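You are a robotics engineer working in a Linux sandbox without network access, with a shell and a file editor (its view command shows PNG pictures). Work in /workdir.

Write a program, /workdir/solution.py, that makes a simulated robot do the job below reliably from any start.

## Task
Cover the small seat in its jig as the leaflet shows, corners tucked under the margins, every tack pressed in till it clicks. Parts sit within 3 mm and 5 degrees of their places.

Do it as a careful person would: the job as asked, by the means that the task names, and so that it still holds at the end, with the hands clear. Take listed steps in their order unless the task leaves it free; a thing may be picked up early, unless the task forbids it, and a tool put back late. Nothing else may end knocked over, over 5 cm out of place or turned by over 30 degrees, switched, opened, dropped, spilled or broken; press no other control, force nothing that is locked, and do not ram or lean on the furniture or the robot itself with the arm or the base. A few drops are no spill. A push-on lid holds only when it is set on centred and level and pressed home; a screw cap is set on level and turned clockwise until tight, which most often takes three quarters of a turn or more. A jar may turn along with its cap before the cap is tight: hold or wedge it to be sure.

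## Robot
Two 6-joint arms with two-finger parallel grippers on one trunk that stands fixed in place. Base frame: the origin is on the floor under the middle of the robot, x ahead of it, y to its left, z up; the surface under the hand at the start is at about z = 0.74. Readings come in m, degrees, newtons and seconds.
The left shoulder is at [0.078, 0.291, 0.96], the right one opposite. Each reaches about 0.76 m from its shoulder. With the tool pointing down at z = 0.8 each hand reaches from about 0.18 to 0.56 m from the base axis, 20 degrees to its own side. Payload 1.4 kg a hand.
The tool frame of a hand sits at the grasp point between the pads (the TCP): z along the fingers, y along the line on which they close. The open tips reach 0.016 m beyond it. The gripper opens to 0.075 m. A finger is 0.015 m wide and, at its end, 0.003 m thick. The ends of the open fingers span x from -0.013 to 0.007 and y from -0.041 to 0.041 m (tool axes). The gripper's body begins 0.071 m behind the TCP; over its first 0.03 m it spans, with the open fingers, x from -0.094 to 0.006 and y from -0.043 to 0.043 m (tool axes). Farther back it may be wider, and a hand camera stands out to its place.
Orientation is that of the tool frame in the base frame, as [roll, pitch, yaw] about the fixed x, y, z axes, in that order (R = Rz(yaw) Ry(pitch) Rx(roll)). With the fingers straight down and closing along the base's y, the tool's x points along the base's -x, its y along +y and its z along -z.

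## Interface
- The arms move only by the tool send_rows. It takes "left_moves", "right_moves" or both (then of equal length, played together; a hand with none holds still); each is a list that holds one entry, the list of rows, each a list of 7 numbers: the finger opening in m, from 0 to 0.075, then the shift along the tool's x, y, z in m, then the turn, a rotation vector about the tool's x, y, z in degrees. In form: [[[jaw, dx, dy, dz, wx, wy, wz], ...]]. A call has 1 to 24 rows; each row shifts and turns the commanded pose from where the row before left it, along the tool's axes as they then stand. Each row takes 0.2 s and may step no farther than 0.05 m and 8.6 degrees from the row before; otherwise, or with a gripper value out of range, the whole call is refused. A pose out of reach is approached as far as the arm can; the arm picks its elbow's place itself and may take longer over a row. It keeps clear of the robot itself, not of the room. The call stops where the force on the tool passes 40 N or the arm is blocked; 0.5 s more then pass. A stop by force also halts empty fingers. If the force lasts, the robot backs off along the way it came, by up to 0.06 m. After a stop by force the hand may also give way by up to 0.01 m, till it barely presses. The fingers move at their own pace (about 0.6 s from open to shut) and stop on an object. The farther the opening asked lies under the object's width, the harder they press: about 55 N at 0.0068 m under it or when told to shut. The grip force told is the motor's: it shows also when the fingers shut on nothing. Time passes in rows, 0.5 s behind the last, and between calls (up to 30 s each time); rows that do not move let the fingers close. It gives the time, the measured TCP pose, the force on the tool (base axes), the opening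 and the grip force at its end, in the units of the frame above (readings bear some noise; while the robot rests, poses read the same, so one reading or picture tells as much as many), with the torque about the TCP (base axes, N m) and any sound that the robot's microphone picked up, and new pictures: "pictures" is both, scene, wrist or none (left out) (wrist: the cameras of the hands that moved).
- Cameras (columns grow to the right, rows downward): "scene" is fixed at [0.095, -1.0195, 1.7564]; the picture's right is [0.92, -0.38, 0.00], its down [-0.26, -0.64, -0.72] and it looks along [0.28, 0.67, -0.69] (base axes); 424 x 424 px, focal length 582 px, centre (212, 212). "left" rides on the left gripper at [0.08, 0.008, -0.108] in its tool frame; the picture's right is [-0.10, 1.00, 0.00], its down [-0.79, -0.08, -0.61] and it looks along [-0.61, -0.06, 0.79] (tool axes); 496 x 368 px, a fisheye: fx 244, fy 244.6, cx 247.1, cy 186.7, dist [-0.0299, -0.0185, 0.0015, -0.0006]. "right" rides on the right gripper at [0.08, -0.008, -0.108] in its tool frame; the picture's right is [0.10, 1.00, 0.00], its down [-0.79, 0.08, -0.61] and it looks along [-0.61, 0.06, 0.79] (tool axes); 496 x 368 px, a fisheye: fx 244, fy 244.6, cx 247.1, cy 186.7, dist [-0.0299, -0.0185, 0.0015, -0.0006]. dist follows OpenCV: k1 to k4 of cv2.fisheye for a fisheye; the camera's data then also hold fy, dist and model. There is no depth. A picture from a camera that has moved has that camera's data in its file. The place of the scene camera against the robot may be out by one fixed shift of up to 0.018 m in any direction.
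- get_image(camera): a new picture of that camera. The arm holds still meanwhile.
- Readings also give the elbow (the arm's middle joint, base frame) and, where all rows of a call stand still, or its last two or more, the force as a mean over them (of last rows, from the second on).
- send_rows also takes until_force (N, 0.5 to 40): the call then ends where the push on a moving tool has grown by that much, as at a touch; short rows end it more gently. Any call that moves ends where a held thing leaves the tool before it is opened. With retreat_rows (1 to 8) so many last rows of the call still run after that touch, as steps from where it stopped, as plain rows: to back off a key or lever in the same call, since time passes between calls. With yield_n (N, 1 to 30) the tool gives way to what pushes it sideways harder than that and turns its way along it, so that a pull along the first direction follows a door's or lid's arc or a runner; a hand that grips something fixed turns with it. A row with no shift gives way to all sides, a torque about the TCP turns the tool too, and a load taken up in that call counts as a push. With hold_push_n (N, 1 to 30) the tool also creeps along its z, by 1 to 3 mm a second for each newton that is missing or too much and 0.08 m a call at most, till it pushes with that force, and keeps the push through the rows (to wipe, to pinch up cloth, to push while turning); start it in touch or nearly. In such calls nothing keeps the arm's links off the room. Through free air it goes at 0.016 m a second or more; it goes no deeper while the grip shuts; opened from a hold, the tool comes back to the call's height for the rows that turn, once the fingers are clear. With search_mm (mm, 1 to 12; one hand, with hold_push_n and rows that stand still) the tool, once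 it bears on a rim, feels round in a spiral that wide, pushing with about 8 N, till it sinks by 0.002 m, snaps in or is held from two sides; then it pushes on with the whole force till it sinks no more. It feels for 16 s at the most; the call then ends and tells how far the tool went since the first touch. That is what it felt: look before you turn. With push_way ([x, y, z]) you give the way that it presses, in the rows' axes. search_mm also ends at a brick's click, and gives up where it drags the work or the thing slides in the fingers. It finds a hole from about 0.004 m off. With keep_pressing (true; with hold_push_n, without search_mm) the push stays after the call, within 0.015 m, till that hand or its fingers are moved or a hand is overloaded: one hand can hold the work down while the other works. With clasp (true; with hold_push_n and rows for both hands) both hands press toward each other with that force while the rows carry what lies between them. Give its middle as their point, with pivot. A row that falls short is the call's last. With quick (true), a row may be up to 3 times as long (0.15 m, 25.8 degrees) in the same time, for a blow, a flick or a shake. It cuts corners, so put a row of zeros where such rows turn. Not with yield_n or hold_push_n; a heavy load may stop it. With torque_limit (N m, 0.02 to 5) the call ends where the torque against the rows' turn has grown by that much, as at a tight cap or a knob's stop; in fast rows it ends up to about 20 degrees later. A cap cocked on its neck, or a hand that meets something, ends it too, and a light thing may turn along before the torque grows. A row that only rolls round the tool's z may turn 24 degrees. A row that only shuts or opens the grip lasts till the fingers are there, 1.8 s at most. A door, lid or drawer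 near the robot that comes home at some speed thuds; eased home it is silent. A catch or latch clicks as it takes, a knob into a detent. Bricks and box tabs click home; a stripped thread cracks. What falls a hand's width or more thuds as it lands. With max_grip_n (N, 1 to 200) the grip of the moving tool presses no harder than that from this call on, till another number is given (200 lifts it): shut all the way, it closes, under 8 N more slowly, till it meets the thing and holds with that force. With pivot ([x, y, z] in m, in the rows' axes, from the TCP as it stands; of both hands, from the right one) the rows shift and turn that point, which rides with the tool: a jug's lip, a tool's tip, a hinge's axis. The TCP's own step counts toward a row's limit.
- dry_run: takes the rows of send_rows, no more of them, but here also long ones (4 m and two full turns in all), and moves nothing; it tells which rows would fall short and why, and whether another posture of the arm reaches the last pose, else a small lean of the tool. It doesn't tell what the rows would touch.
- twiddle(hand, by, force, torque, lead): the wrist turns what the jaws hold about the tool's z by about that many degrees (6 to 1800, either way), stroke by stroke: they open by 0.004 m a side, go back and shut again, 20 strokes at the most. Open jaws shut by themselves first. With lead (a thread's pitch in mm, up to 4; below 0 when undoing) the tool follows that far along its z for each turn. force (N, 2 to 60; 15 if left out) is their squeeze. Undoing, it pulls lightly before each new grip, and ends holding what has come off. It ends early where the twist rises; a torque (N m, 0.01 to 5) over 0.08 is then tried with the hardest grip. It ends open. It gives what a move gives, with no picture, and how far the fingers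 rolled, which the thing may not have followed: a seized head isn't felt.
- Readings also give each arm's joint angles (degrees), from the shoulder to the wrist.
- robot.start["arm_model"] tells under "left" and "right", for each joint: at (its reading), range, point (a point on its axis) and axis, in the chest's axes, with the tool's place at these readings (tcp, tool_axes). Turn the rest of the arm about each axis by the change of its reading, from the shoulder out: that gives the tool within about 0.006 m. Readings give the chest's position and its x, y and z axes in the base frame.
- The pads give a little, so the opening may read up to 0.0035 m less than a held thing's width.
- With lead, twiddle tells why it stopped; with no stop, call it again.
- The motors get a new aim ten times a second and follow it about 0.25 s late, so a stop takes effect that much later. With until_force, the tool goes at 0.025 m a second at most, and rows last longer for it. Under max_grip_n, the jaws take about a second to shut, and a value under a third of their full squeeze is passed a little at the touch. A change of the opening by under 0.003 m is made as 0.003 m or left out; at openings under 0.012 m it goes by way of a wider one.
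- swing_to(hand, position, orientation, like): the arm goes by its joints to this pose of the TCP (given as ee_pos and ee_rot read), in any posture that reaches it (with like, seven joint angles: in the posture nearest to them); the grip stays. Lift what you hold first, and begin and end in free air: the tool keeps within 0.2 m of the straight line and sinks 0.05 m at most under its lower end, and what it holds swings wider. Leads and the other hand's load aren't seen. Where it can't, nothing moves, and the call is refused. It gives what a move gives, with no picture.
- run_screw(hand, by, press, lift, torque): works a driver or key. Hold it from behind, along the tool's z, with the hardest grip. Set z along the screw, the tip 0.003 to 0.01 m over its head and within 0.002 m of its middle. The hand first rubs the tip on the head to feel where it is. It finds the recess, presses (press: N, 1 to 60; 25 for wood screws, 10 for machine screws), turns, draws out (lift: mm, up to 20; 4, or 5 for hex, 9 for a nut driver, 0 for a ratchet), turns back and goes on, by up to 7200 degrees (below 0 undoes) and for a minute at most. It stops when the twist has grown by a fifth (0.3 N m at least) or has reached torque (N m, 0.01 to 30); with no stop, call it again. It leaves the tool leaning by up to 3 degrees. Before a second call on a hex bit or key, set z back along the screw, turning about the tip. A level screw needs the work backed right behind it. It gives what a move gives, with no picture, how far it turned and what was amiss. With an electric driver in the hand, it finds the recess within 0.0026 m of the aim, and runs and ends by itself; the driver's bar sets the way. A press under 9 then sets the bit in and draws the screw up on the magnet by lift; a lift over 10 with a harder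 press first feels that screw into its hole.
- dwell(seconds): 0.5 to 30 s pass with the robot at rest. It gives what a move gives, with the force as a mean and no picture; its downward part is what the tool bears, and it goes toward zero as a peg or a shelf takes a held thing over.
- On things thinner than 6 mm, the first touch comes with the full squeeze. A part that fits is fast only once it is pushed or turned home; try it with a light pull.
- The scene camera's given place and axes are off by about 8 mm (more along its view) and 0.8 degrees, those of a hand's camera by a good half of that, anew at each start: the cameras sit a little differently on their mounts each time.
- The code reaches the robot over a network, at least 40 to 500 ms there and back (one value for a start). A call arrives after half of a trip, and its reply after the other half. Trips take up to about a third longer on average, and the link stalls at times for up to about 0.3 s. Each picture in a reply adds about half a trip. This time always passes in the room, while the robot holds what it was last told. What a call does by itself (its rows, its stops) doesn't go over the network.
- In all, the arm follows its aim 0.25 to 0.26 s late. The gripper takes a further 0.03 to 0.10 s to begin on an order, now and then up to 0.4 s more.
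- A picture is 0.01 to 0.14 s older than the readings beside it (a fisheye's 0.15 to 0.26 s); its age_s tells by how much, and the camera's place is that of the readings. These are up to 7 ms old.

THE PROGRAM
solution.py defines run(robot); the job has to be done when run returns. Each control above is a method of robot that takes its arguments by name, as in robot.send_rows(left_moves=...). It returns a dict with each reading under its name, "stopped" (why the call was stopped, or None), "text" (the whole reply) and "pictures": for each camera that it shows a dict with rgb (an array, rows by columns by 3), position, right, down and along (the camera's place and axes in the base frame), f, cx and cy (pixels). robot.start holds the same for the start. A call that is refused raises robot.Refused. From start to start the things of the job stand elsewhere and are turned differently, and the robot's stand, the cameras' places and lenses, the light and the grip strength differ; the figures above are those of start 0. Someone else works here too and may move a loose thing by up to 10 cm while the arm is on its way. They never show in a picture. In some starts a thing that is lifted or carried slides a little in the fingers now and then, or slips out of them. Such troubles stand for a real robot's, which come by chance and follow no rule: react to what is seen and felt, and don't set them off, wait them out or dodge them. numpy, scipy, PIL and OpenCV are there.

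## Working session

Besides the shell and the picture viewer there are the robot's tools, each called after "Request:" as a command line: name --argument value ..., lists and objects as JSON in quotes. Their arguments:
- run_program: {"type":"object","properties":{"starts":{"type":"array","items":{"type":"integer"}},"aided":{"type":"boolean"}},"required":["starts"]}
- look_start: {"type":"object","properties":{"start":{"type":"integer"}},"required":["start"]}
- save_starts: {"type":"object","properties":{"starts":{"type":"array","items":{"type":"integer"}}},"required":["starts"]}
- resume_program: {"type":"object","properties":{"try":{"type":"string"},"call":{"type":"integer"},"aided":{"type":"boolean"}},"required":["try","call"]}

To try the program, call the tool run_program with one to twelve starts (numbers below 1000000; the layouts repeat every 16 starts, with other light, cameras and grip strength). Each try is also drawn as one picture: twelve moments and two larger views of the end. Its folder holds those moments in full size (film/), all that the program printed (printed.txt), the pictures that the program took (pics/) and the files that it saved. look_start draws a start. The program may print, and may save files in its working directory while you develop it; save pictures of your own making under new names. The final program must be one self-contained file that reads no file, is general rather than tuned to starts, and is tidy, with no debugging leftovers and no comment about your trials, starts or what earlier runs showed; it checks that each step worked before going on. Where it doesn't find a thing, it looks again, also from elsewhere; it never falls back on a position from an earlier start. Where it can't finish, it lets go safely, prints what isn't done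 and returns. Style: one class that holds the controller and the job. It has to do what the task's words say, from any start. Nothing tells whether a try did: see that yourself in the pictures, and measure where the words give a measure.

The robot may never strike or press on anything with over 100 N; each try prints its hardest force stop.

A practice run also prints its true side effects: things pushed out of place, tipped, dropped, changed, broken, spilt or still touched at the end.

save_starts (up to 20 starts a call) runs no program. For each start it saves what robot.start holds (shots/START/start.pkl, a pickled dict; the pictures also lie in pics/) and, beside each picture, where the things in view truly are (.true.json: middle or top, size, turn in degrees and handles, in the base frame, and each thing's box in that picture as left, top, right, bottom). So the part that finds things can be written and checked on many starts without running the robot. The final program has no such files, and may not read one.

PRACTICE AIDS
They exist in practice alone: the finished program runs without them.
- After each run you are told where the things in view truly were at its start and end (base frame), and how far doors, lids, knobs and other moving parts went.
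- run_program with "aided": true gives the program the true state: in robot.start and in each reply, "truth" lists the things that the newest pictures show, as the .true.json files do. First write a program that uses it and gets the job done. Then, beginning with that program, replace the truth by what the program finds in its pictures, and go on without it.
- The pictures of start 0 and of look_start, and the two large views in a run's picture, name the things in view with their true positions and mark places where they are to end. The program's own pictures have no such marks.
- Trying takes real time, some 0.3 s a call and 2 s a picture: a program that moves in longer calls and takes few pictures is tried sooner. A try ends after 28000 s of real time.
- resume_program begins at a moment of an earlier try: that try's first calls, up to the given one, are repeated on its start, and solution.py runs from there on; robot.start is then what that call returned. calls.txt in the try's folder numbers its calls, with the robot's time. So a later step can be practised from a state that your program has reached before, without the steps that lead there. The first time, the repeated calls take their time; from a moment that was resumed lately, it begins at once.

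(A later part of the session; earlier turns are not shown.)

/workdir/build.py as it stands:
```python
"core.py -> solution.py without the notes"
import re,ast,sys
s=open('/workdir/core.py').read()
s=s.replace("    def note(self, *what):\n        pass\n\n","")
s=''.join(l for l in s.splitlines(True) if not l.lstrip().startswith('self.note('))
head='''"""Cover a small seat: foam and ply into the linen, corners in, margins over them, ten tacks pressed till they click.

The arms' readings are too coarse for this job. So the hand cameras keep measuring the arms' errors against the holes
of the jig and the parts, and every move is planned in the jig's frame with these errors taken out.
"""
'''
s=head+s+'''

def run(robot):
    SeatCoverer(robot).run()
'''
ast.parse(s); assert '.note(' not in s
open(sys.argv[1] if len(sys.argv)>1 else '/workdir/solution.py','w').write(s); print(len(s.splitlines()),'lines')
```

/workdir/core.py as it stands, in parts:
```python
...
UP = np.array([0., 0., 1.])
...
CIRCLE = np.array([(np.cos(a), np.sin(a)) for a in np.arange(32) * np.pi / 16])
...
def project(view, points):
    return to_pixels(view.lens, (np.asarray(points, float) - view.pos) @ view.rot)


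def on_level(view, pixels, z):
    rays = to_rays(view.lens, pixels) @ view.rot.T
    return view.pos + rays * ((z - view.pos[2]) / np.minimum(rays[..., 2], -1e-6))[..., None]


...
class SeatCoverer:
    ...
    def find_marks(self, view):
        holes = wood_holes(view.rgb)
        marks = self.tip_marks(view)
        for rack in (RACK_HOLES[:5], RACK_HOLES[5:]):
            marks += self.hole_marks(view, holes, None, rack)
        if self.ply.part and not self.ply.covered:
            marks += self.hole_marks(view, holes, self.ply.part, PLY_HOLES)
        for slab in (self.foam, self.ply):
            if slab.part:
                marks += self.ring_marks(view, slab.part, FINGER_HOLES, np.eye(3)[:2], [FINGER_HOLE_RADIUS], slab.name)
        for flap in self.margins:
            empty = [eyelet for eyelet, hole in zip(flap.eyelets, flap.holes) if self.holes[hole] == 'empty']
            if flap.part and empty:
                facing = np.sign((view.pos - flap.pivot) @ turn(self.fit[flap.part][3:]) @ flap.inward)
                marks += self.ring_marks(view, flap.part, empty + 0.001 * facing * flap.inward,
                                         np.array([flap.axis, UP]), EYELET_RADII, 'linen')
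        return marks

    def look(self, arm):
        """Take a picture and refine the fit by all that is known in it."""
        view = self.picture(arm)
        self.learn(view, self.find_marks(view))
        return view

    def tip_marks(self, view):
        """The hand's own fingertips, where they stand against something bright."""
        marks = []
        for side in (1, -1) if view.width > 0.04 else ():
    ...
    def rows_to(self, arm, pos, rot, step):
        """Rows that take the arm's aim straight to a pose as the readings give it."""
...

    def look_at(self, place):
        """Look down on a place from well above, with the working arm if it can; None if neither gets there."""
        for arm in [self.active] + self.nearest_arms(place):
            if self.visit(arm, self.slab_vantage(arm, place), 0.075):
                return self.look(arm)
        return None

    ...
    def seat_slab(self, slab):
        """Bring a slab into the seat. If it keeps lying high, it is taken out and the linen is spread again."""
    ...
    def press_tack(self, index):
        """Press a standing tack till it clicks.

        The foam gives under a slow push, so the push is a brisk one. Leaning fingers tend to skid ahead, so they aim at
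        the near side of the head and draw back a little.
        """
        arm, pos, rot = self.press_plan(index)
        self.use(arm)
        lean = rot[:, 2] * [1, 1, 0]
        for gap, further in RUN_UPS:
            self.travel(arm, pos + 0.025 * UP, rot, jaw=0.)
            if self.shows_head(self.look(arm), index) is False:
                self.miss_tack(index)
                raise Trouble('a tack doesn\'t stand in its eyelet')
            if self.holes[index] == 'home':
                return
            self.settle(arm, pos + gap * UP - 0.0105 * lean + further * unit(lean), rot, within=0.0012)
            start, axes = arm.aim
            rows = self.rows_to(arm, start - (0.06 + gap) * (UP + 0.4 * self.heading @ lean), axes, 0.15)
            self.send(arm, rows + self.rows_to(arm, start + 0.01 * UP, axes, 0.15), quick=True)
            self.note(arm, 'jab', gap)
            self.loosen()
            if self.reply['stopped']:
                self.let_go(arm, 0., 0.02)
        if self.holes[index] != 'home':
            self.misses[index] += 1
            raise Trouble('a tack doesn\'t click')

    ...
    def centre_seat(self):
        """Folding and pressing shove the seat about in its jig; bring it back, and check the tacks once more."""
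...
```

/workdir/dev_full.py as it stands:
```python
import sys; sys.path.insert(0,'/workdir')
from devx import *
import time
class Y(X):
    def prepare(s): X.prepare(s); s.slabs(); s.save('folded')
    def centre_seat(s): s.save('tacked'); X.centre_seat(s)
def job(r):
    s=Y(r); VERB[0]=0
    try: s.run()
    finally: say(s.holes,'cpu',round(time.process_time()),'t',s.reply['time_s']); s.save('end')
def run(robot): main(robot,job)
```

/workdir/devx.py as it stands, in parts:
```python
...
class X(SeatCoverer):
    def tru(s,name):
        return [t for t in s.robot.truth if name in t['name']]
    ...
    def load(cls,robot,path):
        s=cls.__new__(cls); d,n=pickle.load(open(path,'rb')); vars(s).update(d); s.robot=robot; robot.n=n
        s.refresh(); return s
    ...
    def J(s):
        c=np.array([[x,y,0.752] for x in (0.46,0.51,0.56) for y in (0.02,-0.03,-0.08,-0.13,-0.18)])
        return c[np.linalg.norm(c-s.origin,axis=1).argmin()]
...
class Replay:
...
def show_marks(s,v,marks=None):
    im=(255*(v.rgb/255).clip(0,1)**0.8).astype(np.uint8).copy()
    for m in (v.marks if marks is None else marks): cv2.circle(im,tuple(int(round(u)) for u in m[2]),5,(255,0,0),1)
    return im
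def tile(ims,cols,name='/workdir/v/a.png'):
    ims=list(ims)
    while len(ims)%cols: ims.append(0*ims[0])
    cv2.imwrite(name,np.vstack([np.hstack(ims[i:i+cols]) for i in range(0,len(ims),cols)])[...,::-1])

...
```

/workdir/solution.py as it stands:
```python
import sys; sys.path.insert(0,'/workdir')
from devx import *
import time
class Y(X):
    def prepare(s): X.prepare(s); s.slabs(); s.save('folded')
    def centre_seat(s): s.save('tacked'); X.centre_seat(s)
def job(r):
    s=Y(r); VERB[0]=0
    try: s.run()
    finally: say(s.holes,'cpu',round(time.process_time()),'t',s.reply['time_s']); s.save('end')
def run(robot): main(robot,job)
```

Request:
run_program --starts '[144,145,161,173]' --aided true

```text
start 144: the program ran to its end; ended at 1888 s after 671 calls; force stops 2, the hardest at 40 N; side effects: none; picture: runs/060_start144/film.png
truly, at the start (base frame, m): firm foam slab middle [0.535, 0.225, 0.775], turned -90.0 degrees; drilled seat ply middle [0.535, -0.385, 0.765], turned -90.0 degrees; press tack middle [0.369, 0.065, 0.76], turned 102.0 degrees; press tack middle [0.4, 0.233, 0.76], turned 176.0 degrees; press tack middle [0.331, 0.334, 0.76], turned -90.0 degrees; press tack middle [0.453, 0.385, 0.748], turned 67.0 degrees; press tack middle [0.41, 0.268, 0.76], turned 49.0 degrees; press tack middle [0.34, -0.099, 0.76], turned -162.0 degrees; press tack middle [0.287, -0.024, 0.751], turned 170.0 degrees; press tack middle [0.334, -0.478, 0.76], turned 177.0 degrees; press tack middle [0.323, -0.291, 0.76], turned -22.0 degrees; press tack middle [0.315, -0.232, 0.76], turned -87.0 degrees; front linen margin middle [0.404, -0.08, 0.812], turned to -35.1 degrees (shut -60.0, open 93.0); front right linen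 corner middle [0.418, -0.197, 0.811], turned to -35.1 degrees (shut -60.0, open 93.0); front left linen corner middle [0.418, 0.037, 0.811], turned to -35.1 degrees (shut -60.0, open 93.0); right linen margin middle [0.51, -0.211, 0.812], turned to -35.1 degrees (shut -60.0, open 93.0)
truly, at the end (base frame, m): firm foam slab middle [0.51, -0.08, 0.771], turned -89.0 degrees; drilled seat ply middle [0.509, -0.08, 0.79], turned -90.0 degrees; press tack middle [0.538, 0.021, 0.798], turned 176.0 degrees; press tack middle [0.584, -0.02, 0.798], turned 173.0 degrees; press tack middle [0.432, -0.021, 0.798], turned 111.0 degrees; press tack middle [0.433, -0.081, 0.798], turned 143.0 degrees; press tack middle [0.478, 0.02, 0.798], turned 177.0 degrees; press tack middle [0.539, -0.181, 0.798], turned 148.0 degrees; press tack middle [0.433, -0.141, 0.798], turned -93.0 degrees; press tack middle [0.585, -0.08, 0.798], turned -127.0 degrees; press tack middle [0.479, -0.182, 0.798], turned 132.0 degrees; press tack middle [0.585, -0.14, 0.798], turned 171.0 degrees; front right linen corner middle [0.438, -0.177, 0.796], turned to 90.7 degrees (shut -60.0, open 93.0)
truly, parts that move: front linen margin turns from -60 (shut) to 93 (open) degrees: -35.1 at the start, -35.8 to 92.2 on the way, 91.2 at the end; front right linen corner turns from -60 (shut) to 93 (open) degrees: -35.1 at the start, -35.5 to 92.6 on the way, 90.7 at the end; front left linen corner turns from -60 (shut) to 93 (open) degrees: -35.1 at the start, -35.3 to 91.2 on the way, 90.7 at the end; right linen margin turns from -60 (shut) to 93 (open) degrees: -35.1 at the start, -35.8 to 92.1 on the way, 91.2 at the end; left linen margin turns from -60 (shut) to 93 (open) degrees: -35.1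 at the start, -35.5 to 91.7 on the way, 91.2 at the end; back left linen corner turns from -60 (shut) to 93 (open) degrees: -35.1 at the start, -35.5 to 91.4 on the way, 90.7 at the end; yellow air stapler magazine slide slides from 0 (shut) to 110 (open) mm: 0 at the start, 0 to 0 on the way, 0 at the end; yellow air stapler trigger turns from 0 (shut) to 14 (open) degrees: -0 at the start, -0 to -0 on the way, -0 at the end

start 145: the program ran to its end; ended at 1692 s after 698 calls; force stops 2, the hardest at 40 N; side effects: none; picture: runs/060_start145/film.png
truly, at the start (base frame, m): firm foam slab middle [0.585, 0.275, 0.775], turned -90.0 degrees; drilled seat ply middle [0.585, -0.335, 0.765], turned -90.0 degrees; press tack middle [0.398, 0.15, 0.76], turned 53.0 degrees; press tack middle [0.336, 0.083, 0.748], turned -107.0 degrees; press tack middle [0.372, 0.002, 0.76], turned 58.0 degrees; press tack middle [0.365, 0.331, 0.76], turned 5.0 degrees; press tack middle [0.419, 0.411, 0.76], turned -2.0 degrees; press tack middle [0.423, -0.077, 0.76], turned -34.0 degrees; press tack middle [0.341, -0.42, 0.748], turned 100.0 degrees; press tack middle [0.377, -0.367, 0.76], turned 12.0 degrees; press tack middle [0.428, -0.175, 0.76], turned -54.0 degrees; press tack middle [0.452, -0.334, 0.76], turned -99.0 degrees; front linen margin middle [0.454, -0.03, 0.812], turned to -35.1 degrees (shut -60.0, open 93.0); front right linen corner middle [0.468, -0.147, 0.811], turned to -35.1 degrees (shut -60.0, open 93.0); front left linen corner middle [0.468, 0.087, 0.811], turned to -35.1 degrees (shut -60.0, open 93.0); left linen margin middle [0.56, 0.101, 0.812], turned to -35.1 degrees (shut -60.0, open 93.0)
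truly, at the end (base frame, m): firm foam slab middle [0.561, -0.029, 0.771], turned -90.0 degrees; drilled seat ply middle [0.561, -0.029, 0.79], turned -90.0 degrees; press tack middle [0.531, 0.072, 0.798], turned 132.0 degrees; press tack middle [0.591, 0.073, 0.798], turned 162.0 degrees; press tack middle [0.592, -0.129, 0.798], turned -148.0 degrees; press tack middle [0.485, 0.031, 0.798], turned 169.0 degrees; press tack middle [0.485, -0.029, 0.798], turned 129.0 degrees; press tack middle [0.638, -0.088, 0.798], turned 174.0 degrees; press tack middle [0.637, 0.032, 0.798], turned -156.0 degrees; press tack middle [0.486, -0.089, 0.798], turned -173.0 degrees; press tack middle [0.532, -0.13, 0.798], turned -138.0 degrees; press tack middle [0.637, -0.028, 0.798], turned -162.0 degrees; yellow air stapler magazine slide middle [0.414, 0.868, 0.762], slid to 0.0 (shut 0.0, open 0.11)
truly, parts that move: front linen margin turns from -60 (shut) to 93 (open) degrees: -35.1 at the start, -42 to 92.5 on the way, 91.2 at the end; front right linen corner turns from -60 (shut) to 93 (open) degrees: -35.1 at the start, -35.5 to 91.1 on the way, 90.7 at the end; front left linen corner turns from -60 (shut) to 93 (open) degrees: -35.1 at the start, -35.9 to 91.1 on the way, 90.7 at the end; left linen margin turns from -60 (shut) to 93 (open) degrees: -35.1 at the start, -60 to 91.7 on the way, 91.2 at the end; back left linen corner turns from -60 (shut) to 93 (open) degrees: -35.1 at the start, -50.2 to 91.2 on the way, 90.7 at the end; yellow air stapler magazine slide slides from 0 (shut) to 110 (open) mm: 0 at the start, 0 to 0 on the way, 0 at the end; right linen margin turns from -60 (shut) to 93 (open) degrees: -35.1 at the start, -35.3 to 91.7 on the way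, 91.2 at the end; back right linen corner turns from -60 (shut) to 93 (open) degrees: -35.1 at the start, -35.5 to 91.2 on the way, 90.7 at the end

start 161: the program ran to its end; ended at 1797 s after 651 calls; force stops 1, the hardest at 40 N; side effects: none; picture: runs/060_start161/film.png
truly, at the start (base frame, m): firm foam slab middle [0.585, 0.275, 0.775], turned -90.0 degrees; drilled seat ply middle [0.585, -0.335, 0.765], turned -90.0 degrees; press tack middle [0.398, 0.15, 0.76], turned 53.0 degrees; press tack middle [0.336, 0.083, 0.748], turned -107.0 degrees; press tack middle [0.372, 0.002, 0.76], turned 58.0 degrees; press tack middle [0.365, 0.331, 0.76], turned 5.0 degrees; press tack middle [0.419, 0.411, 0.76], turned -2.0 degrees; press tack middle [0.423, -0.077, 0.76], turned -34.0 degrees; press tack middle [0.341, -0.42, 0.748], turned 100.0 degrees; press tack middle [0.376, -0.367, 0.76], turned 12.0 degrees; press tack middle [0.427, -0.175, 0.76], turned -54.0 degrees; press tack middle [0.452, -0.334, 0.76], turned -99.0 degrees; front left linen corner middle [0.468, 0.087, 0.811], turned to -35.1 degrees (shut -60.0, open 93.0); left linen margin middle [0.56, 0.101, 0.812], turned to -35.1 degrees (shut -60.0, open 93.0); front linen margin middle [0.454, -0.03, 0.812], turned to -35.1 degrees (shut -60.0, open 93.0); front right linen corner middle [0.468, -0.147, 0.811], turned to -35.1 degrees (shut -60.0, open 93.0)
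truly, at the end (base frame, m): firm foam slab middle [0.561, -0.03, 0.771], turned -90.0 degrees; drilled seat ply middle [0.56, -0.03, 0.79], turned -90.0 degrees; press tack middle [0.53, 0.071, 0.798], turned 146.0 degrees; press tack middle [0.59, 0.071, 0.798], turned -177.0 degrees; press tack middle [0.59, -0.131, 0.798], turned -154.0 degrees; press tack middle [0.484, 0.03, 0.798], turned 173.0 degrees; press tack middle [0.484, -0.03, 0.798], turned 133.0 degrees; press tack middle [0.636, -0.09, 0.798], turned -151.0 degrees; press tack middle [0.636, 0.03, 0.798], turned -142.0 degrees; press tack middle [0.484, -0.09, 0.798], turned -168.0 degrees; press tack middle [0.53, -0.131, 0.798], turned -171.0 degrees; press tack middle [0.636, -0.03, 0.798], turned -165.0 degrees
truly, parts that move: front left linen corner turns from -60 (shut) to 93 (open) degrees: -35.1 at the start, -35.9 to 91.2 on the way, 90.7 at the end; left linen margin turns from -60 (shut) to 93 (open) degrees: -35.1 at the start, -36.2 to 91.7 on the way, 91.2 at the end; front linen margin turns from -60 (shut) to 93 (open) degrees: -35.1 at the start, -47.3 to 92.5 on the way, 91.2 at the end; front right linen corner turns from -60 (shut) to 93 (open) degrees: -35.1 at the start, -36.4 to 91.6 on the way, 90.7 at the end; right linen margin turns from -60 (shut) to 93 (open) degrees: -35.1 at the start, -38 to 92.2 on the way, 91.2 at the end; yellow air stapler magazine slide slides from 0 (shut) to 110 (open) mm: 0 at the start, 0 to 0 on the way, 0 at the end; back right linen corner turns from -60 (shut) to 93 (open) degrees: -35.1 at the start, -36.2 to 91.6 on the way, 90.7 at the end; back left linen corner turns from -60 (shut) to 93 (open) degrees: -35.1 at the start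, -44.5 to 91.2 on the way, 90.7 at the end

start 173: the program ran to its end; ended at 1488 s after 621 calls; force stops 1, the hardest at 40 N; side effects: none; picture: runs/060_start173/film.png
truly, at the start (base frame, m): firm foam slab middle [0.585, 0.275, 0.775], turned -90.0 degrees; drilled seat ply middle [0.585, -0.335, 0.765], turned -90.0 degrees; press tack middle [0.409, 0.028, 0.76], turned 159.0 degrees; press tack middle [0.467, 0.282, 0.76], turned 145.0 degrees; press tack middle [0.421, 0.435, 0.748], turned 75.0 degrees; press tack middle [0.358, 0.176, 0.76], turned -89.0 degrees; press tack middle [0.444, 0.226, 0.76], turned 97.0 degrees; press tack middle [0.453, -0.399, 0.76], turned 176.0 degrees; press tack middle [0.385, -0.387, 0.76], turned -62.0 degrees; press tack middle [0.458, -0.35, 0.76], turned 173.0 degrees; press tack middle [0.373, -0.353, 0.76], turned 66.0 degrees; press tack middle [0.368, -0.301, 0.76], turned 77.0 degrees; front left linen corner middle [0.468, 0.087, 0.811], turned to -35.1 degrees (shut -60.0, open 93.0); front linen margin middle [0.454, -0.03, 0.812], turned to -35.1 degrees (shut -60.0, open 93.0); front right linen corner middle [0.468, -0.147, 0.811], turned to -35.1 degrees (shut -60.0, open 93.0); left linen margin middle [0.56, 0.101, 0.812], turned to -35.1 degrees (shut -60.0, open 93.0)
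truly, at the end (base frame, m): firm foam slab middle [0.559, -0.03, 0.771], turned -90.0 degrees; drilled seat ply middle [0.559, -0.031, 0.79], turned -90.0 degrees; press tack middle [0.589, -0.132, 0.798], turned -136.0 degrees; press tack middle [0.483, 0.029, 0.798], turned 175.0 degrees; press tack middle [0.483, -0.031, 0.798], turned 97.0 degrees; press tack middle [0.59, 0.07, 0.798], turned 134.0 degrees; press tack middle [0.53, 0.07, 0.798], turned -179.0 degrees; press tack middle [0.635, 0.029, 0.798], turned -123.0 degrees; press tack middle [0.483, -0.091, 0.798], turned -178.0 degrees; press tack middle [0.529, -0.132, 0.798], turned -120.0 degrees; press tack middle [0.635, -0.031, 0.798], turned -125.0 degrees; press tack middle [0.635, -0.091, 0.798], turned -132.0 degrees; yellow air stapler magazine slide middle [0.414, 0.868, 0.762], slid to 0.0 (shut 0.0, open 0.11)
truly, parts that move: front left linen corner turns from -60 (shut) to 93 (open) degrees: -35.1 at the start, -35.7 to 91.1 on the way, 90.7 at the end; front linen margin turns from -60 (shut) to 93 (open) degrees: -35.1 at the start, -60 to 92.3 on the way, 91.2 at the end; front right linen corner turns from -60 (shut) to 93 (open) degrees: -35.1 at the start, -35.8 to 91 on the way, 90.7 at the end; left linen margin turns from -60 (shut) to 93 (open) degrees: -35.1 at the start, -36 to 91.7 on the way, 91.2 at the end; back left linen corner turns from -60 (shut) to 93 (open) degrees: -35.1 at the start, -35.8 to 91.1 on the way, 90.7 at the end; yellow air stapler magazine slide slides from 0 (shut) to 110 (open) mm: 0 at the start, 0 to 0 on the way, 0 at the end; right linen margin turns from -60 (shut) to 93 (open) degrees: -35.1 at the start, -35.5 to 91.6 on the way, 91.2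 at the end; back right linen corner turns from -60 (shut) to 93 (open) degrees: -35.1 at the start, -35.5 to 91.1 on the way, 90.7 at the end
```

```bash
cd /workdir && python build.py; for d in runs/060_*; do echo "== $d"; grep -E "going on|again$|Not done" $d/out.txt; sed -n '/CHECKPOINT tacked/,$p' $d/out.txt | grep -v standing | sed 's/drilled s/ply/; s/firm foam/foam/; s/\.0,/,/g; s/\.0\]/]/g; s/  */ /g; s/{.*//' | cut -c1-170; done
```

```text
1984 lines
== runs/060_start144
the left arm was stopped on its way; going on
CHECKPOINT tacked 649
#649 r found [ 0.0021 -0.0002 0.0432 -0.0017 0.0008 0.0029] t 1840 p [-28 -16 130] w 0.075
 truth [('foam', [3, 0, 19], -90, 0), ('ply', [2, 0, 38], -90, 0)] 
#658 r nudged [-2.8 -1.1 0. ] [-0.1 -0.6 -0. ] [ 2.4 -1.2 -0.6] [2.2, 0.9, -0.2] t 1863 p [-5 0 48] w 0.0281
#659 r nudged [-2.7 -0.5 0. ] [-1.1 -0.8 -0.1] [ 4.1 -0.8 -0.7] [1.4, 0, 0.3] t 1864 p [-6 0 48] w 0.028
#660 r nudged [-1.7 -0.3 0. ] [-1.6 -0.9 0.4] [ 5.3 -0.6 -0.2] [1.7, 1.8, 0.3] t 1866 p [-6 0 48] w 0.028
#661 r nudged [-1.2 -0.2 -0. ] [-2.1 -1. 0.1] [ 5.8 -0.1 -0.5] [2.7, 0.6, 0.5] t 1868 p [-7 0 48] w 0.028
#662 r nudged [-0.7 -0.1 -0. ] [-2.6 -1.2 0.4] [ 6. -0.2 -0.2] [3.5, 1.3, -0.4] t 1869 p [-7 -1 48] w 0.028
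#662 r slid [0.0028 0.0011 0. ] [-0.0026 -0.0012 0.0004] t 1869 p [-7 -1 48] w 0.028
#670 r found [-0.0013 -0.0007 0.0432 -0.0017 0.0009 0.0029] t 1883 p [-29 -18 131] w 0.075
 truth [('foam', [0, 0, 19], -89, 0), ('ply', [-1, 0, 38], -90, 0)] 
The seat is covered, and all ten tacks have clicked.
['home', 'home', 'home', 'home', 'home', 'home', 'home', 'home', 'home', 'home'] cpu 30 t 1888.2
CHECKPOINT end 671
== runs/060_start145
Not done: the seat doesn't sit in the middle of its jig.
CHECKPOINT tacked 633
#633 l found [ 0.0029 0.0011 0.0432 -0.0008 -0.0004 -0.0003] t 1574 p [-66 37 145] w 0.075
 truth [('foam', [3, 2, 19], -90, 0), ('ply', [2, 1, 38], -90, 0)] 
#644 r nudged [-3.8 -1.7 0. ] [-0.6 -0.4 0.1] [ 3.7 2.4 -1. ] [2.1, 1.5, 0.3] t 1605 p [-4 1 45] w 0.0295
#645 r nudged [-3.2 -1.3 -0. ] [-1.1 -0.2 0.6] [ 6.4 4.1 -0.5] [2.3, -0.3, 1.6] t 1606 p [-4 1 46] w 0.0295
#646 r nudged [-2.7 -1.5 -0. ] [-2.3 -1.1 1.4] [7.9 4.8 0.2] [3.7, 2.6, -0.1] t 1607 p [-5 0 47] w 0.0293
#647 r nudged [-1.5 -0.6 -0. ] [-4.2 -2.2 0.9] [ 7.6 4.4 -0.3] [2, 1.4, 0.7] t 1609 p [-7 -1 46] w 0.0293
#648 r nudged [ 0.4 0.5 -0. ] [-4.2 -2.2 0.9] [ 7.2 3.8 -0.3] [0.7, 0.7, -0.5] t 1610 p [-7 -1 46] w 0.0293
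#648 r slid [0.0038 0.0017 0. ] [-0.0042 -0.0022 0.0009] t 1610 p [-7 -1 46] w 0.0293
#656 r found [-0.0047 -0.0034 0.043 -0.0009 -0.0003 -0.0003] t 1621 p [-75 -37 142] w 0.075
 truth [('foam', [0, 0, 19], -90, 0), ('ply', [-2, -2, 38], -90, 0)] 
#662 r nudged [3.9 2.5 0. ] [0.1 0.2 0.2] [-1.9 -2.5 0.9] [-3, -1.3, -0.3] t 1634 p [-9 -3 49] w 0.0272
#663 r nudged [ 3.7 2.3 -0. ] [ 1.6 1. -0.3] [-4.2 -4. 0.5] [-1.1, -1.7, 0] t 1636 p [-7 -2 48] w 0.027
#664 r nudged [2.2 1.5 0. ] [ 1.7 1.7 -0.1] [-6.4 -4.9 0.8] [-1.7, -2.1, 1.2] t 1637 p [-7 -1 49] w 0.027
#665 r nudged [2.1 0.8 0. ] [2.1 1.7 0. ] [-8.2 -5.8 0.9] [-2.6, -1.5, 0.4] t 1638 p [-7 -1 49] w 0.0267
#666 r nudged [ 1.7 0.8 -0. ] [2.5 2.1 0.3] [-9.8 -6.3 1.1] [-1.4, -0.9, 1.8] t 1639 p [-7 -1 49] w 0.0267
#666 r slid [-0.0039 -0.0025 0. ] [0.0025 0.0021 0.0003] t 1639 p [-7 -1 49] w 0.0267
#676 r found [-0.0044 -0.0029 0.043 -0.001 -0.0002 -0.0003] t 1653 p [-74 -40 141] w 0.0747
 truth [('foam', [0, 0, 19], -90, 0), ('ply', [0, 0, 38], -90, 0)] 
#682 r nudged [3.6 2. 0. ] [0.3 0.1 0.2] [-2.1 -2.9 0.2] [-1.8, -1.2, 0.7] t 1666 p [-9 -2 49] w 0.0275
#683 r nudged [ 3.3 1.9 -0. ] [1.1 0.2 0.5] [-5. -4.3 0.5] [-1.4, -0.4, -0.4] t 1668 p [-8 -2 49] w 0.0272
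#684 r nudged [ 2.5 1.8 -0. ] [1.5 1.3 0.5] [-7.4 -5.3 0.5] [-1.7, -0.1, 0.8] t 1669 p [-8 -1 49] w 0.027
#685 r nudged [ 2.2 0.8 -0. ] [2.7 1.9 0.1] [-8.4 -5.6 0.1] [-1, -1.4, 1.5] t 1670 p [-7 -1 49] w 0.027
#686 r nudged [ 1. 0.1 -0. ] [3.5 2.2 0.4] [-8.7 -5.5 0.4] [-0.7, 0.2, 1.3] t 1672 p [-6 0 49] w 0.027
#686 r slid [-0.0036 -0.002 0. ] [0.0035 0.0022 0.0004] t 1672 p [-6 0 49] w 0.027
Not done: the seat doesn't sit in the middle of its jig.
['home', 'home', 'home', 'home', 'home', 'home', 'home', 'home', 'home', 'home'] cpu 33 t 1691.9
CHECKPOINT end 698
== runs/060_start161
CHECKPOINT tacked 629
#629 l found [ 0.002 0.0005 0.0431 -0.0015 0.001 0.0037] t 1742 p [-67 33 139] w 0.075
 truth [('foam', [2, 0, 19], -90, 0), ('ply', [2, 1, 38], -90, 0)] 
#638 r nudged [-3. -1.3 0. ] [-0.3 -0.4 0.2] [2.7 2.1 1.4] [5.5, 3.7, 0.1] t 1771 p [-3 0 49] w 0.0274
#639 r nudged [-2.7 -0.9 -0. ] [-1.7 -1.4 -0.1] [4. 2.1 1.1] [1.6, 2.1, 0.1] t 1773 p [-5 -1 48] w 0.0274
#640 r nudged [-1.2 0.1 0. ] [-2.7 -1.6 0.3] [4.3 1.8 1.4] [2.9, 1.7, 0.2] t 1774 p [-5 -1 49] w 0.0274
#640 r slid [0.003 0.0013 0. ] [-0.0027 -0.0016 0.0003] t 1774 p [-5 -1 49] w 0.0274
#650 r found [-0.0005 -0.0003 0.0431 -0.0014 0.0011 0.0036] t 1791 p [-46 24 146] w 0.075
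 truth [('foam', [1, 0, 19], -90, 0), ('ply', [0, 0, 38], -90, 0)] 
The seat is covered, and all ten tacks have clicked.
['home', 'home', 'home', 'home', 'home', 'home', 'home', 'home', 'home', 'home'] cpu 35 t 1796.7
CHECKPOINT end 651
== runs/060_start173
CHECKPOINT tacked 580
#580 r found [ 0.0011 -0.002 0.0431 -0.0007 0.0012 0.0018] t 1415 p [-40 20 147] w 0.0749
 truth [('foam', [-1, 0, 19], -90, 0), ('ply', [1, -2, 38], -90, 0)] 
#590 r nudged [-1.7 2. 0. ] [-0.7 1.2 0.1] [ 2.1 -1.2 1.1] [2.7, 0.9, 1.1] t 1436 p [-5 -1 47] w 0.0281
#591 r nudged [-1. 0.8 -0. ] [-0.9 1.4 0.1] [ 2.9 -1.8 1.1] [0.8, 0, 0.6] t 1437 p [-5 -1 47] w 0.0281
#592 r nudged [-0.9 0.6 -0. ] [-1.1 1.6 0.1] [ 3.5 -2.2 1.1] [2.8, 0.6, 1.4] t 1438 p [-6 -1 47] w 0.0281
#593 r nudged [-0.6 0.4 -0. ] [-1.3 1.4 -0.1] [ 4. -2.8 0.9] [1.3, 0.9, -0.3] t 1440 p [-6 -1 47] w 0.0281
#594 r nudged [-0.5 0.6 0. ] [-1.5 1.6 -0.1] [ 4.2 -3.2 0.9] [1.2, -0.4, 0.1] t 1441 p [-6 -1 47] w 0.0281
#594 r slid [ 0.0017 -0.002 0. ] [-0.0015 0.0016 -0.0001] t 1441 p [-6 -1 47] w 0.0281
#602 r found [-0.0001 -0.0019 0.0431 -0.0007 0.0012 0.0017] t 1452 p [-44 -23 133] w 0.0749
 truth [('foam', [-1, 0, 19], -90, 0), ('ply', [-1, -2, 38], -90, 0)] 
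#611 r nudged [-0.5 1.2 0. ] [-0.2 0.6 0.2] [ 0.3 -0.8 1.6] [-0.1, -0.5, 0] t 1470 p [-6 -1 50] w 0.0265
#612 r nudged [-0.4 0.6 -0. ] [-0.5 1. 0.2] [ 0.4 -0.9 1.6] [0.8, -0.4, 0.5] t 1472 p [-7 -1 50] w 0.0265
#612 r slid [ 0.0005 -0.0012 0. ] [-0.0005 0.001 0.0002] t 1472 p [-7 -1 50] w 0.0265
#620 r found [-0.0005 -0.0011 0.0431 -0.0007 0.0012 0.0017] t 1482 p [-44 -22 135] w 0.0749
 truth [('foam', [-1, 0, 19], -90, 0), ('ply', [-1, -1, 38], -90, 0)] 
The seat is covered, and all ten tacks have clicked.
['home', 'home', 'home', 'home', 'home', 'home', 'home', 'home', 'home', 'home'] cpu 27 t 1487.5
CHECKPOINT end 621
```

```bash
cd /workdir && cat > t82.py <<'E'
from devx import *
import devx
devx.OUT=sys.stdout
r=Replay('060_start145'); 
ims=[]
class Z(X):
    def note(s,*a): pass
    def learn(s,v,m):
        n=SeatCoverer.learn(s,v,m)
        T=[(np.array(t['centre'])-s.J())[:2]*1000 for t in s.tru('ply')]
        print(r.i,v.side,'cam',(v.pos*1000).round(),'marks',[('hand' if k[0]=='hand' else 'rack' if k[0] is None else 'ply')+' %.2f'%k[3] for k in v.marks],len(m),'ply',(s.fit[s.ply.part][:3]*1000).round(1),'sd',(np.sqrt(np.diag(s.covariance)[s.ply.part][:2])*1000).round(1),T)
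        im=show_marks(s,v)
        for k in v.marks:
            if isinstance(k[0],slice):
                c=on_level(v,k[2],0.043)
                for u in project(v,c+np.c_[0.016*CIRCLE,np.zeros(32)]): im[int(round(u[1])),int(round(u[0]))]=(255,0,255)
        cv2.putText(im,str(r.i),(80,18),0,0.6,(255,255,0),2)
        ims.append(im[0:220,68:428]); return n
s=Z.load(r,'/workdir/runs/060_start145/tacked.pkl'); r.i=r.n
try: SeatCoverer.centre_seat(s)
except Trouble as e: print(e)
tile(ims[:12],4)
E
python t82.py
```

```text
636 right cam [-115.   -8.  159.] marks ['ply 0.34', 'ply 0.35'] 2 ply [ 3.2  0.8 43.1] sd [0.5 0.5] [array([2., 1.])]
652 right cam [-129. -107.  184.] marks ['ply 0.44', 'ply 0.38', 'ply 0.35', 'ply 0.32'] 4 ply [-5.  -3.7 43. ] sd [0.6 0.6] [array([-2., -2.])]
654 right cam [-122.  -63.  188.] marks ['hand 0.50', 'ply 0.34', 'ply 0.33'] 3 ply [-4.8 -3.4 43. ] sd [0.6 0.6] [array([-2., -2.])]
656 right cam [-168.  -96.  197.] marks ['hand 0.50', 'ply 0.34', 'ply 0.32'] 4 ply [-4.7 -3.4 43. ] sd [0.5 0.6] [array([-2., -2.])]
658 right cam [-119.  -15.  159.] marks ['ply 0.33', 'ply 0.40'] 2 ply [-4.5 -3.2 43. ] sd [0.5 0.6] [array([-2., -2.])]
670 right cam [-132. -103.  183.] marks ['ply 0.36', 'ply 0.34', 'ply 0.33', 'ply 0.32'] 4 ply [-4.7 -3.2 43. ] sd [0.6 0.6] [array([0., 0.])]
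672 right cam [-127.  -85.  189.] marks ['hand 0.50', 'ply 0.35', 'ply 0.35'] 3 ply [-4.6 -3.  43. ] sd [0.6 0.6] [array([0., 0.])]
674 right cam [-125.  -62.  189.] marks ['hand 0.50', 'hand 0.50', 'ply 0.33', 'ply 0.33'] 4 ply [-4.5 -2.9 43. ] sd [0.6 0.6] [array([0., 0.])]
676 right cam [-168.  -99.  196.] marks ['hand 0.50', 'ply 0.35', 'ply 0.34'] 3 ply [-4.4 -2.9 43. ] sd [0.6 0.6] [array([0., 0.])]
678 right cam [-121.  -15.  159.] marks ['ply 0.33', 'ply 0.34'] 2 ply [-4.2 -2.7 42.9] sd [0.6 0.6] [array([0., 0.])]
690 right cam [-133. -104.  183.] marks ['ply 0.38', 'ply 0.35', 'ply 0.35', 'ply 0.33'] 4 ply [-4.3 -2.7 42.9] sd [0.6 0.7] [array([1., 1.])]
692 right cam [-127.  -87.  187.] marks ['hand 0.50', 'ply 0.34', 'ply 0.33'] 3 ply [-4.1 -2.5 42.9] sd [0.6 0.7] [array([1., 1.])]
694 right cam [-125.  -63.  186.] marks ['hand 0.50', 'ply 0.33', 'ply 0.34'] 4 ply [-4.1 -2.4 42.9] sd [0.6 0.6] [array([1., 1.])]
696 right cam [-165.  -95.  194.] marks ['hand 0.50', 'ply 0.35', 'ply 0.35'] 3 ply [-4.  -2.5 42.9] sd [0.6 0.6] [array([1., 1.])]
the seat doesn't sit in the middle of its jig
```

View /workdir/v/a.png

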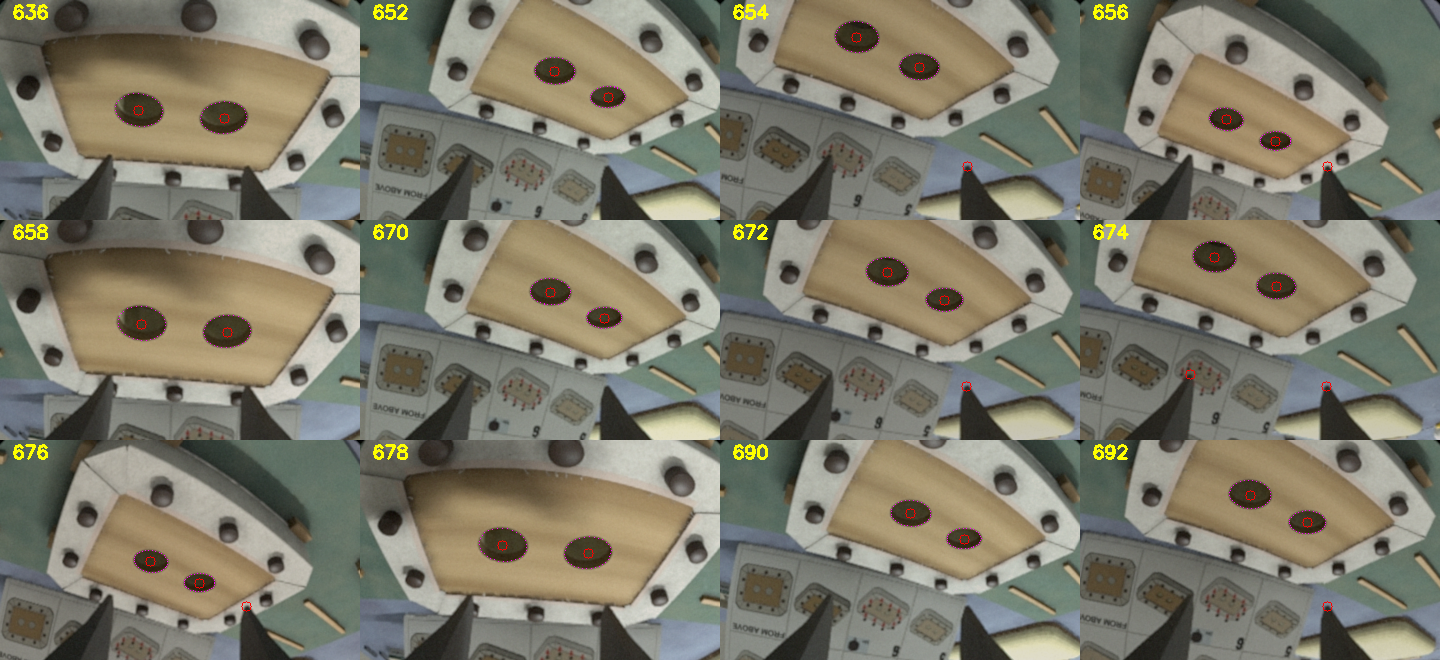

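```bash
cd /workdir && python - <<'E'
s=open('core.py').read()
old="""        for slab in (self.foam, self.ply):
            self.seat_slab(slab)
"""
new="""        self.seat_slab(self.foam)
        self.foam.part = None  # The ply is about to hide it, so it is a landmark no more.
        self.seat_slab(self.ply)
"""
assert old in s
s=s.replace(old,new)
open('core.py','w').write(s)
E
grep -n "foam\.part\|slab\.part" core.py | head -40; sed -i "s/^try: Seat/s.foam.part=None\ntry: Seat/" t82.py; python t82.py | head -8
```

```text
633:        slab.part = self.new_part(np.r_[pos, rotvec(rot)], spread)
634:        self.boxes[slab.name] = [bounds(self.on_part(slab.part, (SLAB_CORNERS + SLAB_CORNERS[0] * [i, k, 0]) / 4), 0)
746:            if slab.part:
747:                marks += self.ring_marks(view, slab.part, FINGER_HOLES, np.eye(3)[:2], [FINGER_HOLE_RADIUS], slab.name)
1219:                    if slab.part is None:
1257:        slab.part = None
1297:        middle, axes = self.fit[slab.part][:3], turn(self.fit[slab.part][3:])
1315:            rot = turn(self.fit[slab.part][3:]) @ held.rot.T
1316:            return self.above(arm, self.fit[slab.part][:3] - rot @ held.pos, rot, rise), rot
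1319:        if sum(mark[0] == slab.part for mark in self.look(arm).marks) < 2:
1347:        _, y, top = self.fit[slab.part][:3]
1349:        slab.part = None
1418:            if slab.part is None:
1420:            pose = self.fit[slab.part]
1441:            if slab.part is None:
1445:            slab.part = None
1982:        self.foam.part = None  # The ply is about to hide it, so it is a landmark no more.
636 right cam [-115.   -8.  159.] marks ['ply 0.34', 'ply 0.35'] 2 ply [ 3.2  0.8 43.1] sd [0.5 0.5] [array([2., 1.])]
652 right cam [-127. -105.  185.] marks ['ply 0.35', 'ply 0.32'] 2 ply [-1.5 -1.4 43.1] sd [0.9 0.9] [array([-2., -2.])]
654 right cam [-120.  -62.  189.] marks ['hand 0.50', 'ply 0.34', 'ply 0.33'] 3 ply [-1.8 -1.4 43.1] sd [0.8 0.8] [array([-2., -2.])]
656 right cam [-166.  -94.  198.] marks ['hand 0.50', 'ply 0.34', 'ply 0.32'] 4 ply [-1.8 -1.6 43.1] sd [0.8 0.8] [array([-2., -2.])]
658 right cam [-117.  -13.  160.] marks ['ply 0.33', 'ply 0.40'] 2 ply [-1.7 -1.5 43.1] sd [0.8 0.8] [array([-2., -2.])]
672 right cam [-123.  -83.  190.] marks ['hand 0.50', 'ply 0.35', 'ply 0.35'] 3 ply [-0.1  0.3 43.1] sd [1.1 1.1] [array([0., 0.])]
674 right cam [-121.  -60.  190.] marks ['hand 0.50', 'hand 0.50', 'ply 0.32', 'ply 0.33'] 4 ply [-0.1  0.  43.1] sd [1. 1.] [array([0., 0.])]
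676 right cam [-164.  -96.  197.] marks ['hand 0.50', 'ply 0.35', 'ply 0.34'] 3 ply [-0.1  0.  43.1] sd [1. 1.] [array([0., 0.])]
```

```bash
cd /workdir && python - <<'E'
s=open('core.py').read()
old="""                    self.learn(view, self.find_marks(view))
                    if found:
                        return
                    break
"""
new="""                    self.learn(view, self.find_marks(view))
                    if found and not self.is_sunk(slab):
                        return
                    slab.part = None
                    break
"""
assert old in s
s=s.replace(old,new)
old="""    def look_at(self, place):
"""
new='''    def is_sunk(self, slab):
        """Whether a slab would lie in what is in the seat already; then the holes seen aren't its own."""
        pose = self.fit[slab.part]
        return np.linalg.norm(pose[:2]) < 0.02 and pose[2] < self.floor + slab.thickness / 2

    def look_at(self, place):
'''
s=s.replace(old,new)
open('core.py','w').write(s)
E
grep -B8 -A6 "stopped on its way" runs/060_start144/out.txt | cut -c1-200; grep -h "found" runs/0[3-6]*/out.txt | grep -oE "found \[[^]]*\]" | tr -d '[]' | awk '{ if ($2*$2+$3*$3<0.0001) print int($4*2000+0.5)/2}' | sort -n | uniq -c | head -40
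```

```text
#421 l again head 0.95 [-0.3 -1.1  0. ] | mid [-137  143    8] 90 err [ 1.  -2.9 -0. ] 91 | t 1199 p [-139  155   43] w 0.0297
#435 l inspect 1.17 42 | mid [-155   93    8] 90 err [ 0.8  0.2 -0. ] 91 | t 1236 p [-157   60   58] w 0.0598
#437 l again head 1.05 [0.2 0.7 0. ] | mid [-155   94    8] 90 err [ 1.1  0.9 -0. ] 91 | t 1245 p [-163   81   48] w 0.0267
#449 l tried 9.9 | mid [33 99 48] 4 err [ 0.7 -1.5 -0.9] 4 | t 1281 p [ 23 105  63] w 0.0148
#451 l press 6 left 22 0 t 1284 p [ 20 107  81] w 0.0258
#453 l standing 6 1.0 t 1291 p [ 29 101 101] w 0.0
   !455 snap None []
#455 l jab 0.009000000000000001 t 1295 p [ 29 101 113] w 0.0
the left arm was stopped on its way; going on
#460 l inspect 1.09 -1 | mid [-109  316    8] 90 err [ 1.   0.3 -0. ] 91 | t 1304 p [-89 304  59] w 0.0601
#460 l shift head -1 15 3.9 left t 1304 p [-89 304  59] w 0.0601
#462 l again head 1.17 [-0.1  0.2  0. ] | mid [-109  317    8] 90 err [ 0.9  0.5 -0. ] 91 | t 1311 p [-121  315   45] w 0.0281
#473 l inspect 1.1 34 | mid [-83 182   8] 90 err [ 1.4  0.6 -0. ] 91 | t 1338 p [-61 171  62] w 0.0598
#476 l again head 1.1 [-0.8 -0.2  0. ] | mid [-83 181   8] 90 err [ 0.6  0.3 -0. ] 91 | t 1352 p [-92 174  46] w 0.0267
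#491 l tried 9.1 | mid [79 58 49] 4 err [-0.4 -1.9 -1.1] 4 | t 1397 p [69 64 63] w 0.0148
      5 32.5
     32 33
     15 33.5
     52 43
     18 43.5
      1 50
      1 54
      1 54.5
      3 55.5
      1 56
      5 57
      6 57.5
      6 58
      3 58.5
      1 73
      1 74
```

```bash
cd /workdir && python - <<'E'
import pickle,numpy as np
np.set_printoptions(precision=4,suppress=True,linewidth=200)
L=pickle.load(open('runs/060_start144/log.pkl','rb'))
for i in range(453,459):
    n,k,r=L[i]
    rows=np.array(k['left_moves'][0])
    print(i,len(rows),{a:b for a,b in k.items() if a!='left_moves'},'sum',rows.sum(0),'\n   ',r['time_s'],r['left_ee_pos'],r['left_ee_rot'],r['left_joint angles'],r['left_contact_force'],r['stopped'],r['text'][-200:])
    if i in(455,456): print(rows)
E
```

```text
453 1 {'pictures': 'wrist'} sum [0. 0. 0. 0. 0. 0. 0.] 
    1290.7 [0.5401, 0.0149, 0.8568] [-179.5, 25.0, 146.7] [30.4, 58.2, 0.0, 46.9, 49.9, 88.3, -2.6] [-0.9, 2.0, -1.0] None 
454 9 {} sum [ 0.      0.0098 -0.0003  0.0133  0.0573 -0.0908  0.0219] 
    1293.7 [0.5362, 0.017, 0.839] [-179.5, 24.5, 146.8] [30.4, 57.7, 0.0, 51.7, 46.1, 88.4, -2.5] [-2.5, 0.4, 0.5] None 
455 2 {'quick': True} sum [ 0.     -0.0042 -0.     -0.0091  0.      0.      0.    ] 
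    1295.1 [0.5405, 0.0161, 0.8693] [-179.7, 26.7, 146.8] [30.3, 55.4, 0.0, 49.8, 48.2, 88.3, -2.6] [-6.0, 3.4, 0.1] None 81, -0.331, 1.223]
left joints allow a turn about the tool's z of: [110.0, -120.0]
chest position: [0.0002, -0.0002, 0.9601]
chest axes: [[1.0, 0.0, 0.0], [0.0, 1.0, 0.0], [0.0, 0.0, 1.0]]
heard: snap
[[ 0.      0.0383 -0.0003  0.0583  0.      0.      0.    ]
 [ 0.     -0.0424  0.0003 -0.0674  0.      0.      0.    ]]
456 3 {} sum [0.     0.0067 0.0007 0.013  0.0686 1.9341 0.2695] 
    1296.6 [0.5354, 0.0181, 0.8312] [-179.5, 22.6, 146.4] [30.4, 60.5, 0.0, 47.8, 49.2, 88.3, -3.0] [-0.6, 0.1, -0.2] None 
[[0.     0.0067 0.0007 0.013  0.0686 1.9341 0.2695]
 [0.     0.     0.     0.     0.     0.     0.    ]
 [0.     0.     0.     0.     0.     0.     0.    ]]
457 1 {} sum [0. 0. 0. 0. 0. 0. 0.] 
    1297.7 [0.5354, 0.0181, 0.8312] [-179.5, 22.6, 146.4] [30.4, 60.5, 0.0, 47.8, 49.2, 88.3, -3.0] [0.7, -0.2, -0.4] None 
458 3 {} sum [ 0.     -0.0096 -0.0002 -0.0231  0.      0.      0.    ] 
    1299.2 [0.536, 0.0176, 0.8578] [-179.5, 22.8, 146.4] [30.4, 60.1, 0.0, 42.5, 54.6, 88.3, -3.0] [-1.4, 1.2, -0.3] None 
```

```bash
cd /workdir && python - <<'E'
s=open('core.py').read()
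old="self.rows_to(arm, start + 0.01 * UP, axes, 0.15), quick=True)"
assert old in s
s=s.replace(old,"self.rows_to(arm, start + 0.01 * UP, axes, 0.15), rest=2, quick=True)")
open('core.py','w').write(s)
E
cp dev_full.py solution.py; for d in runs/060_*; do echo $d $(grep -c " jab " $d/out.txt); done
```

```text
runs/060_start144 10
runs/060_start145 10
runs/060_start161 10
runs/060_start173 10
```

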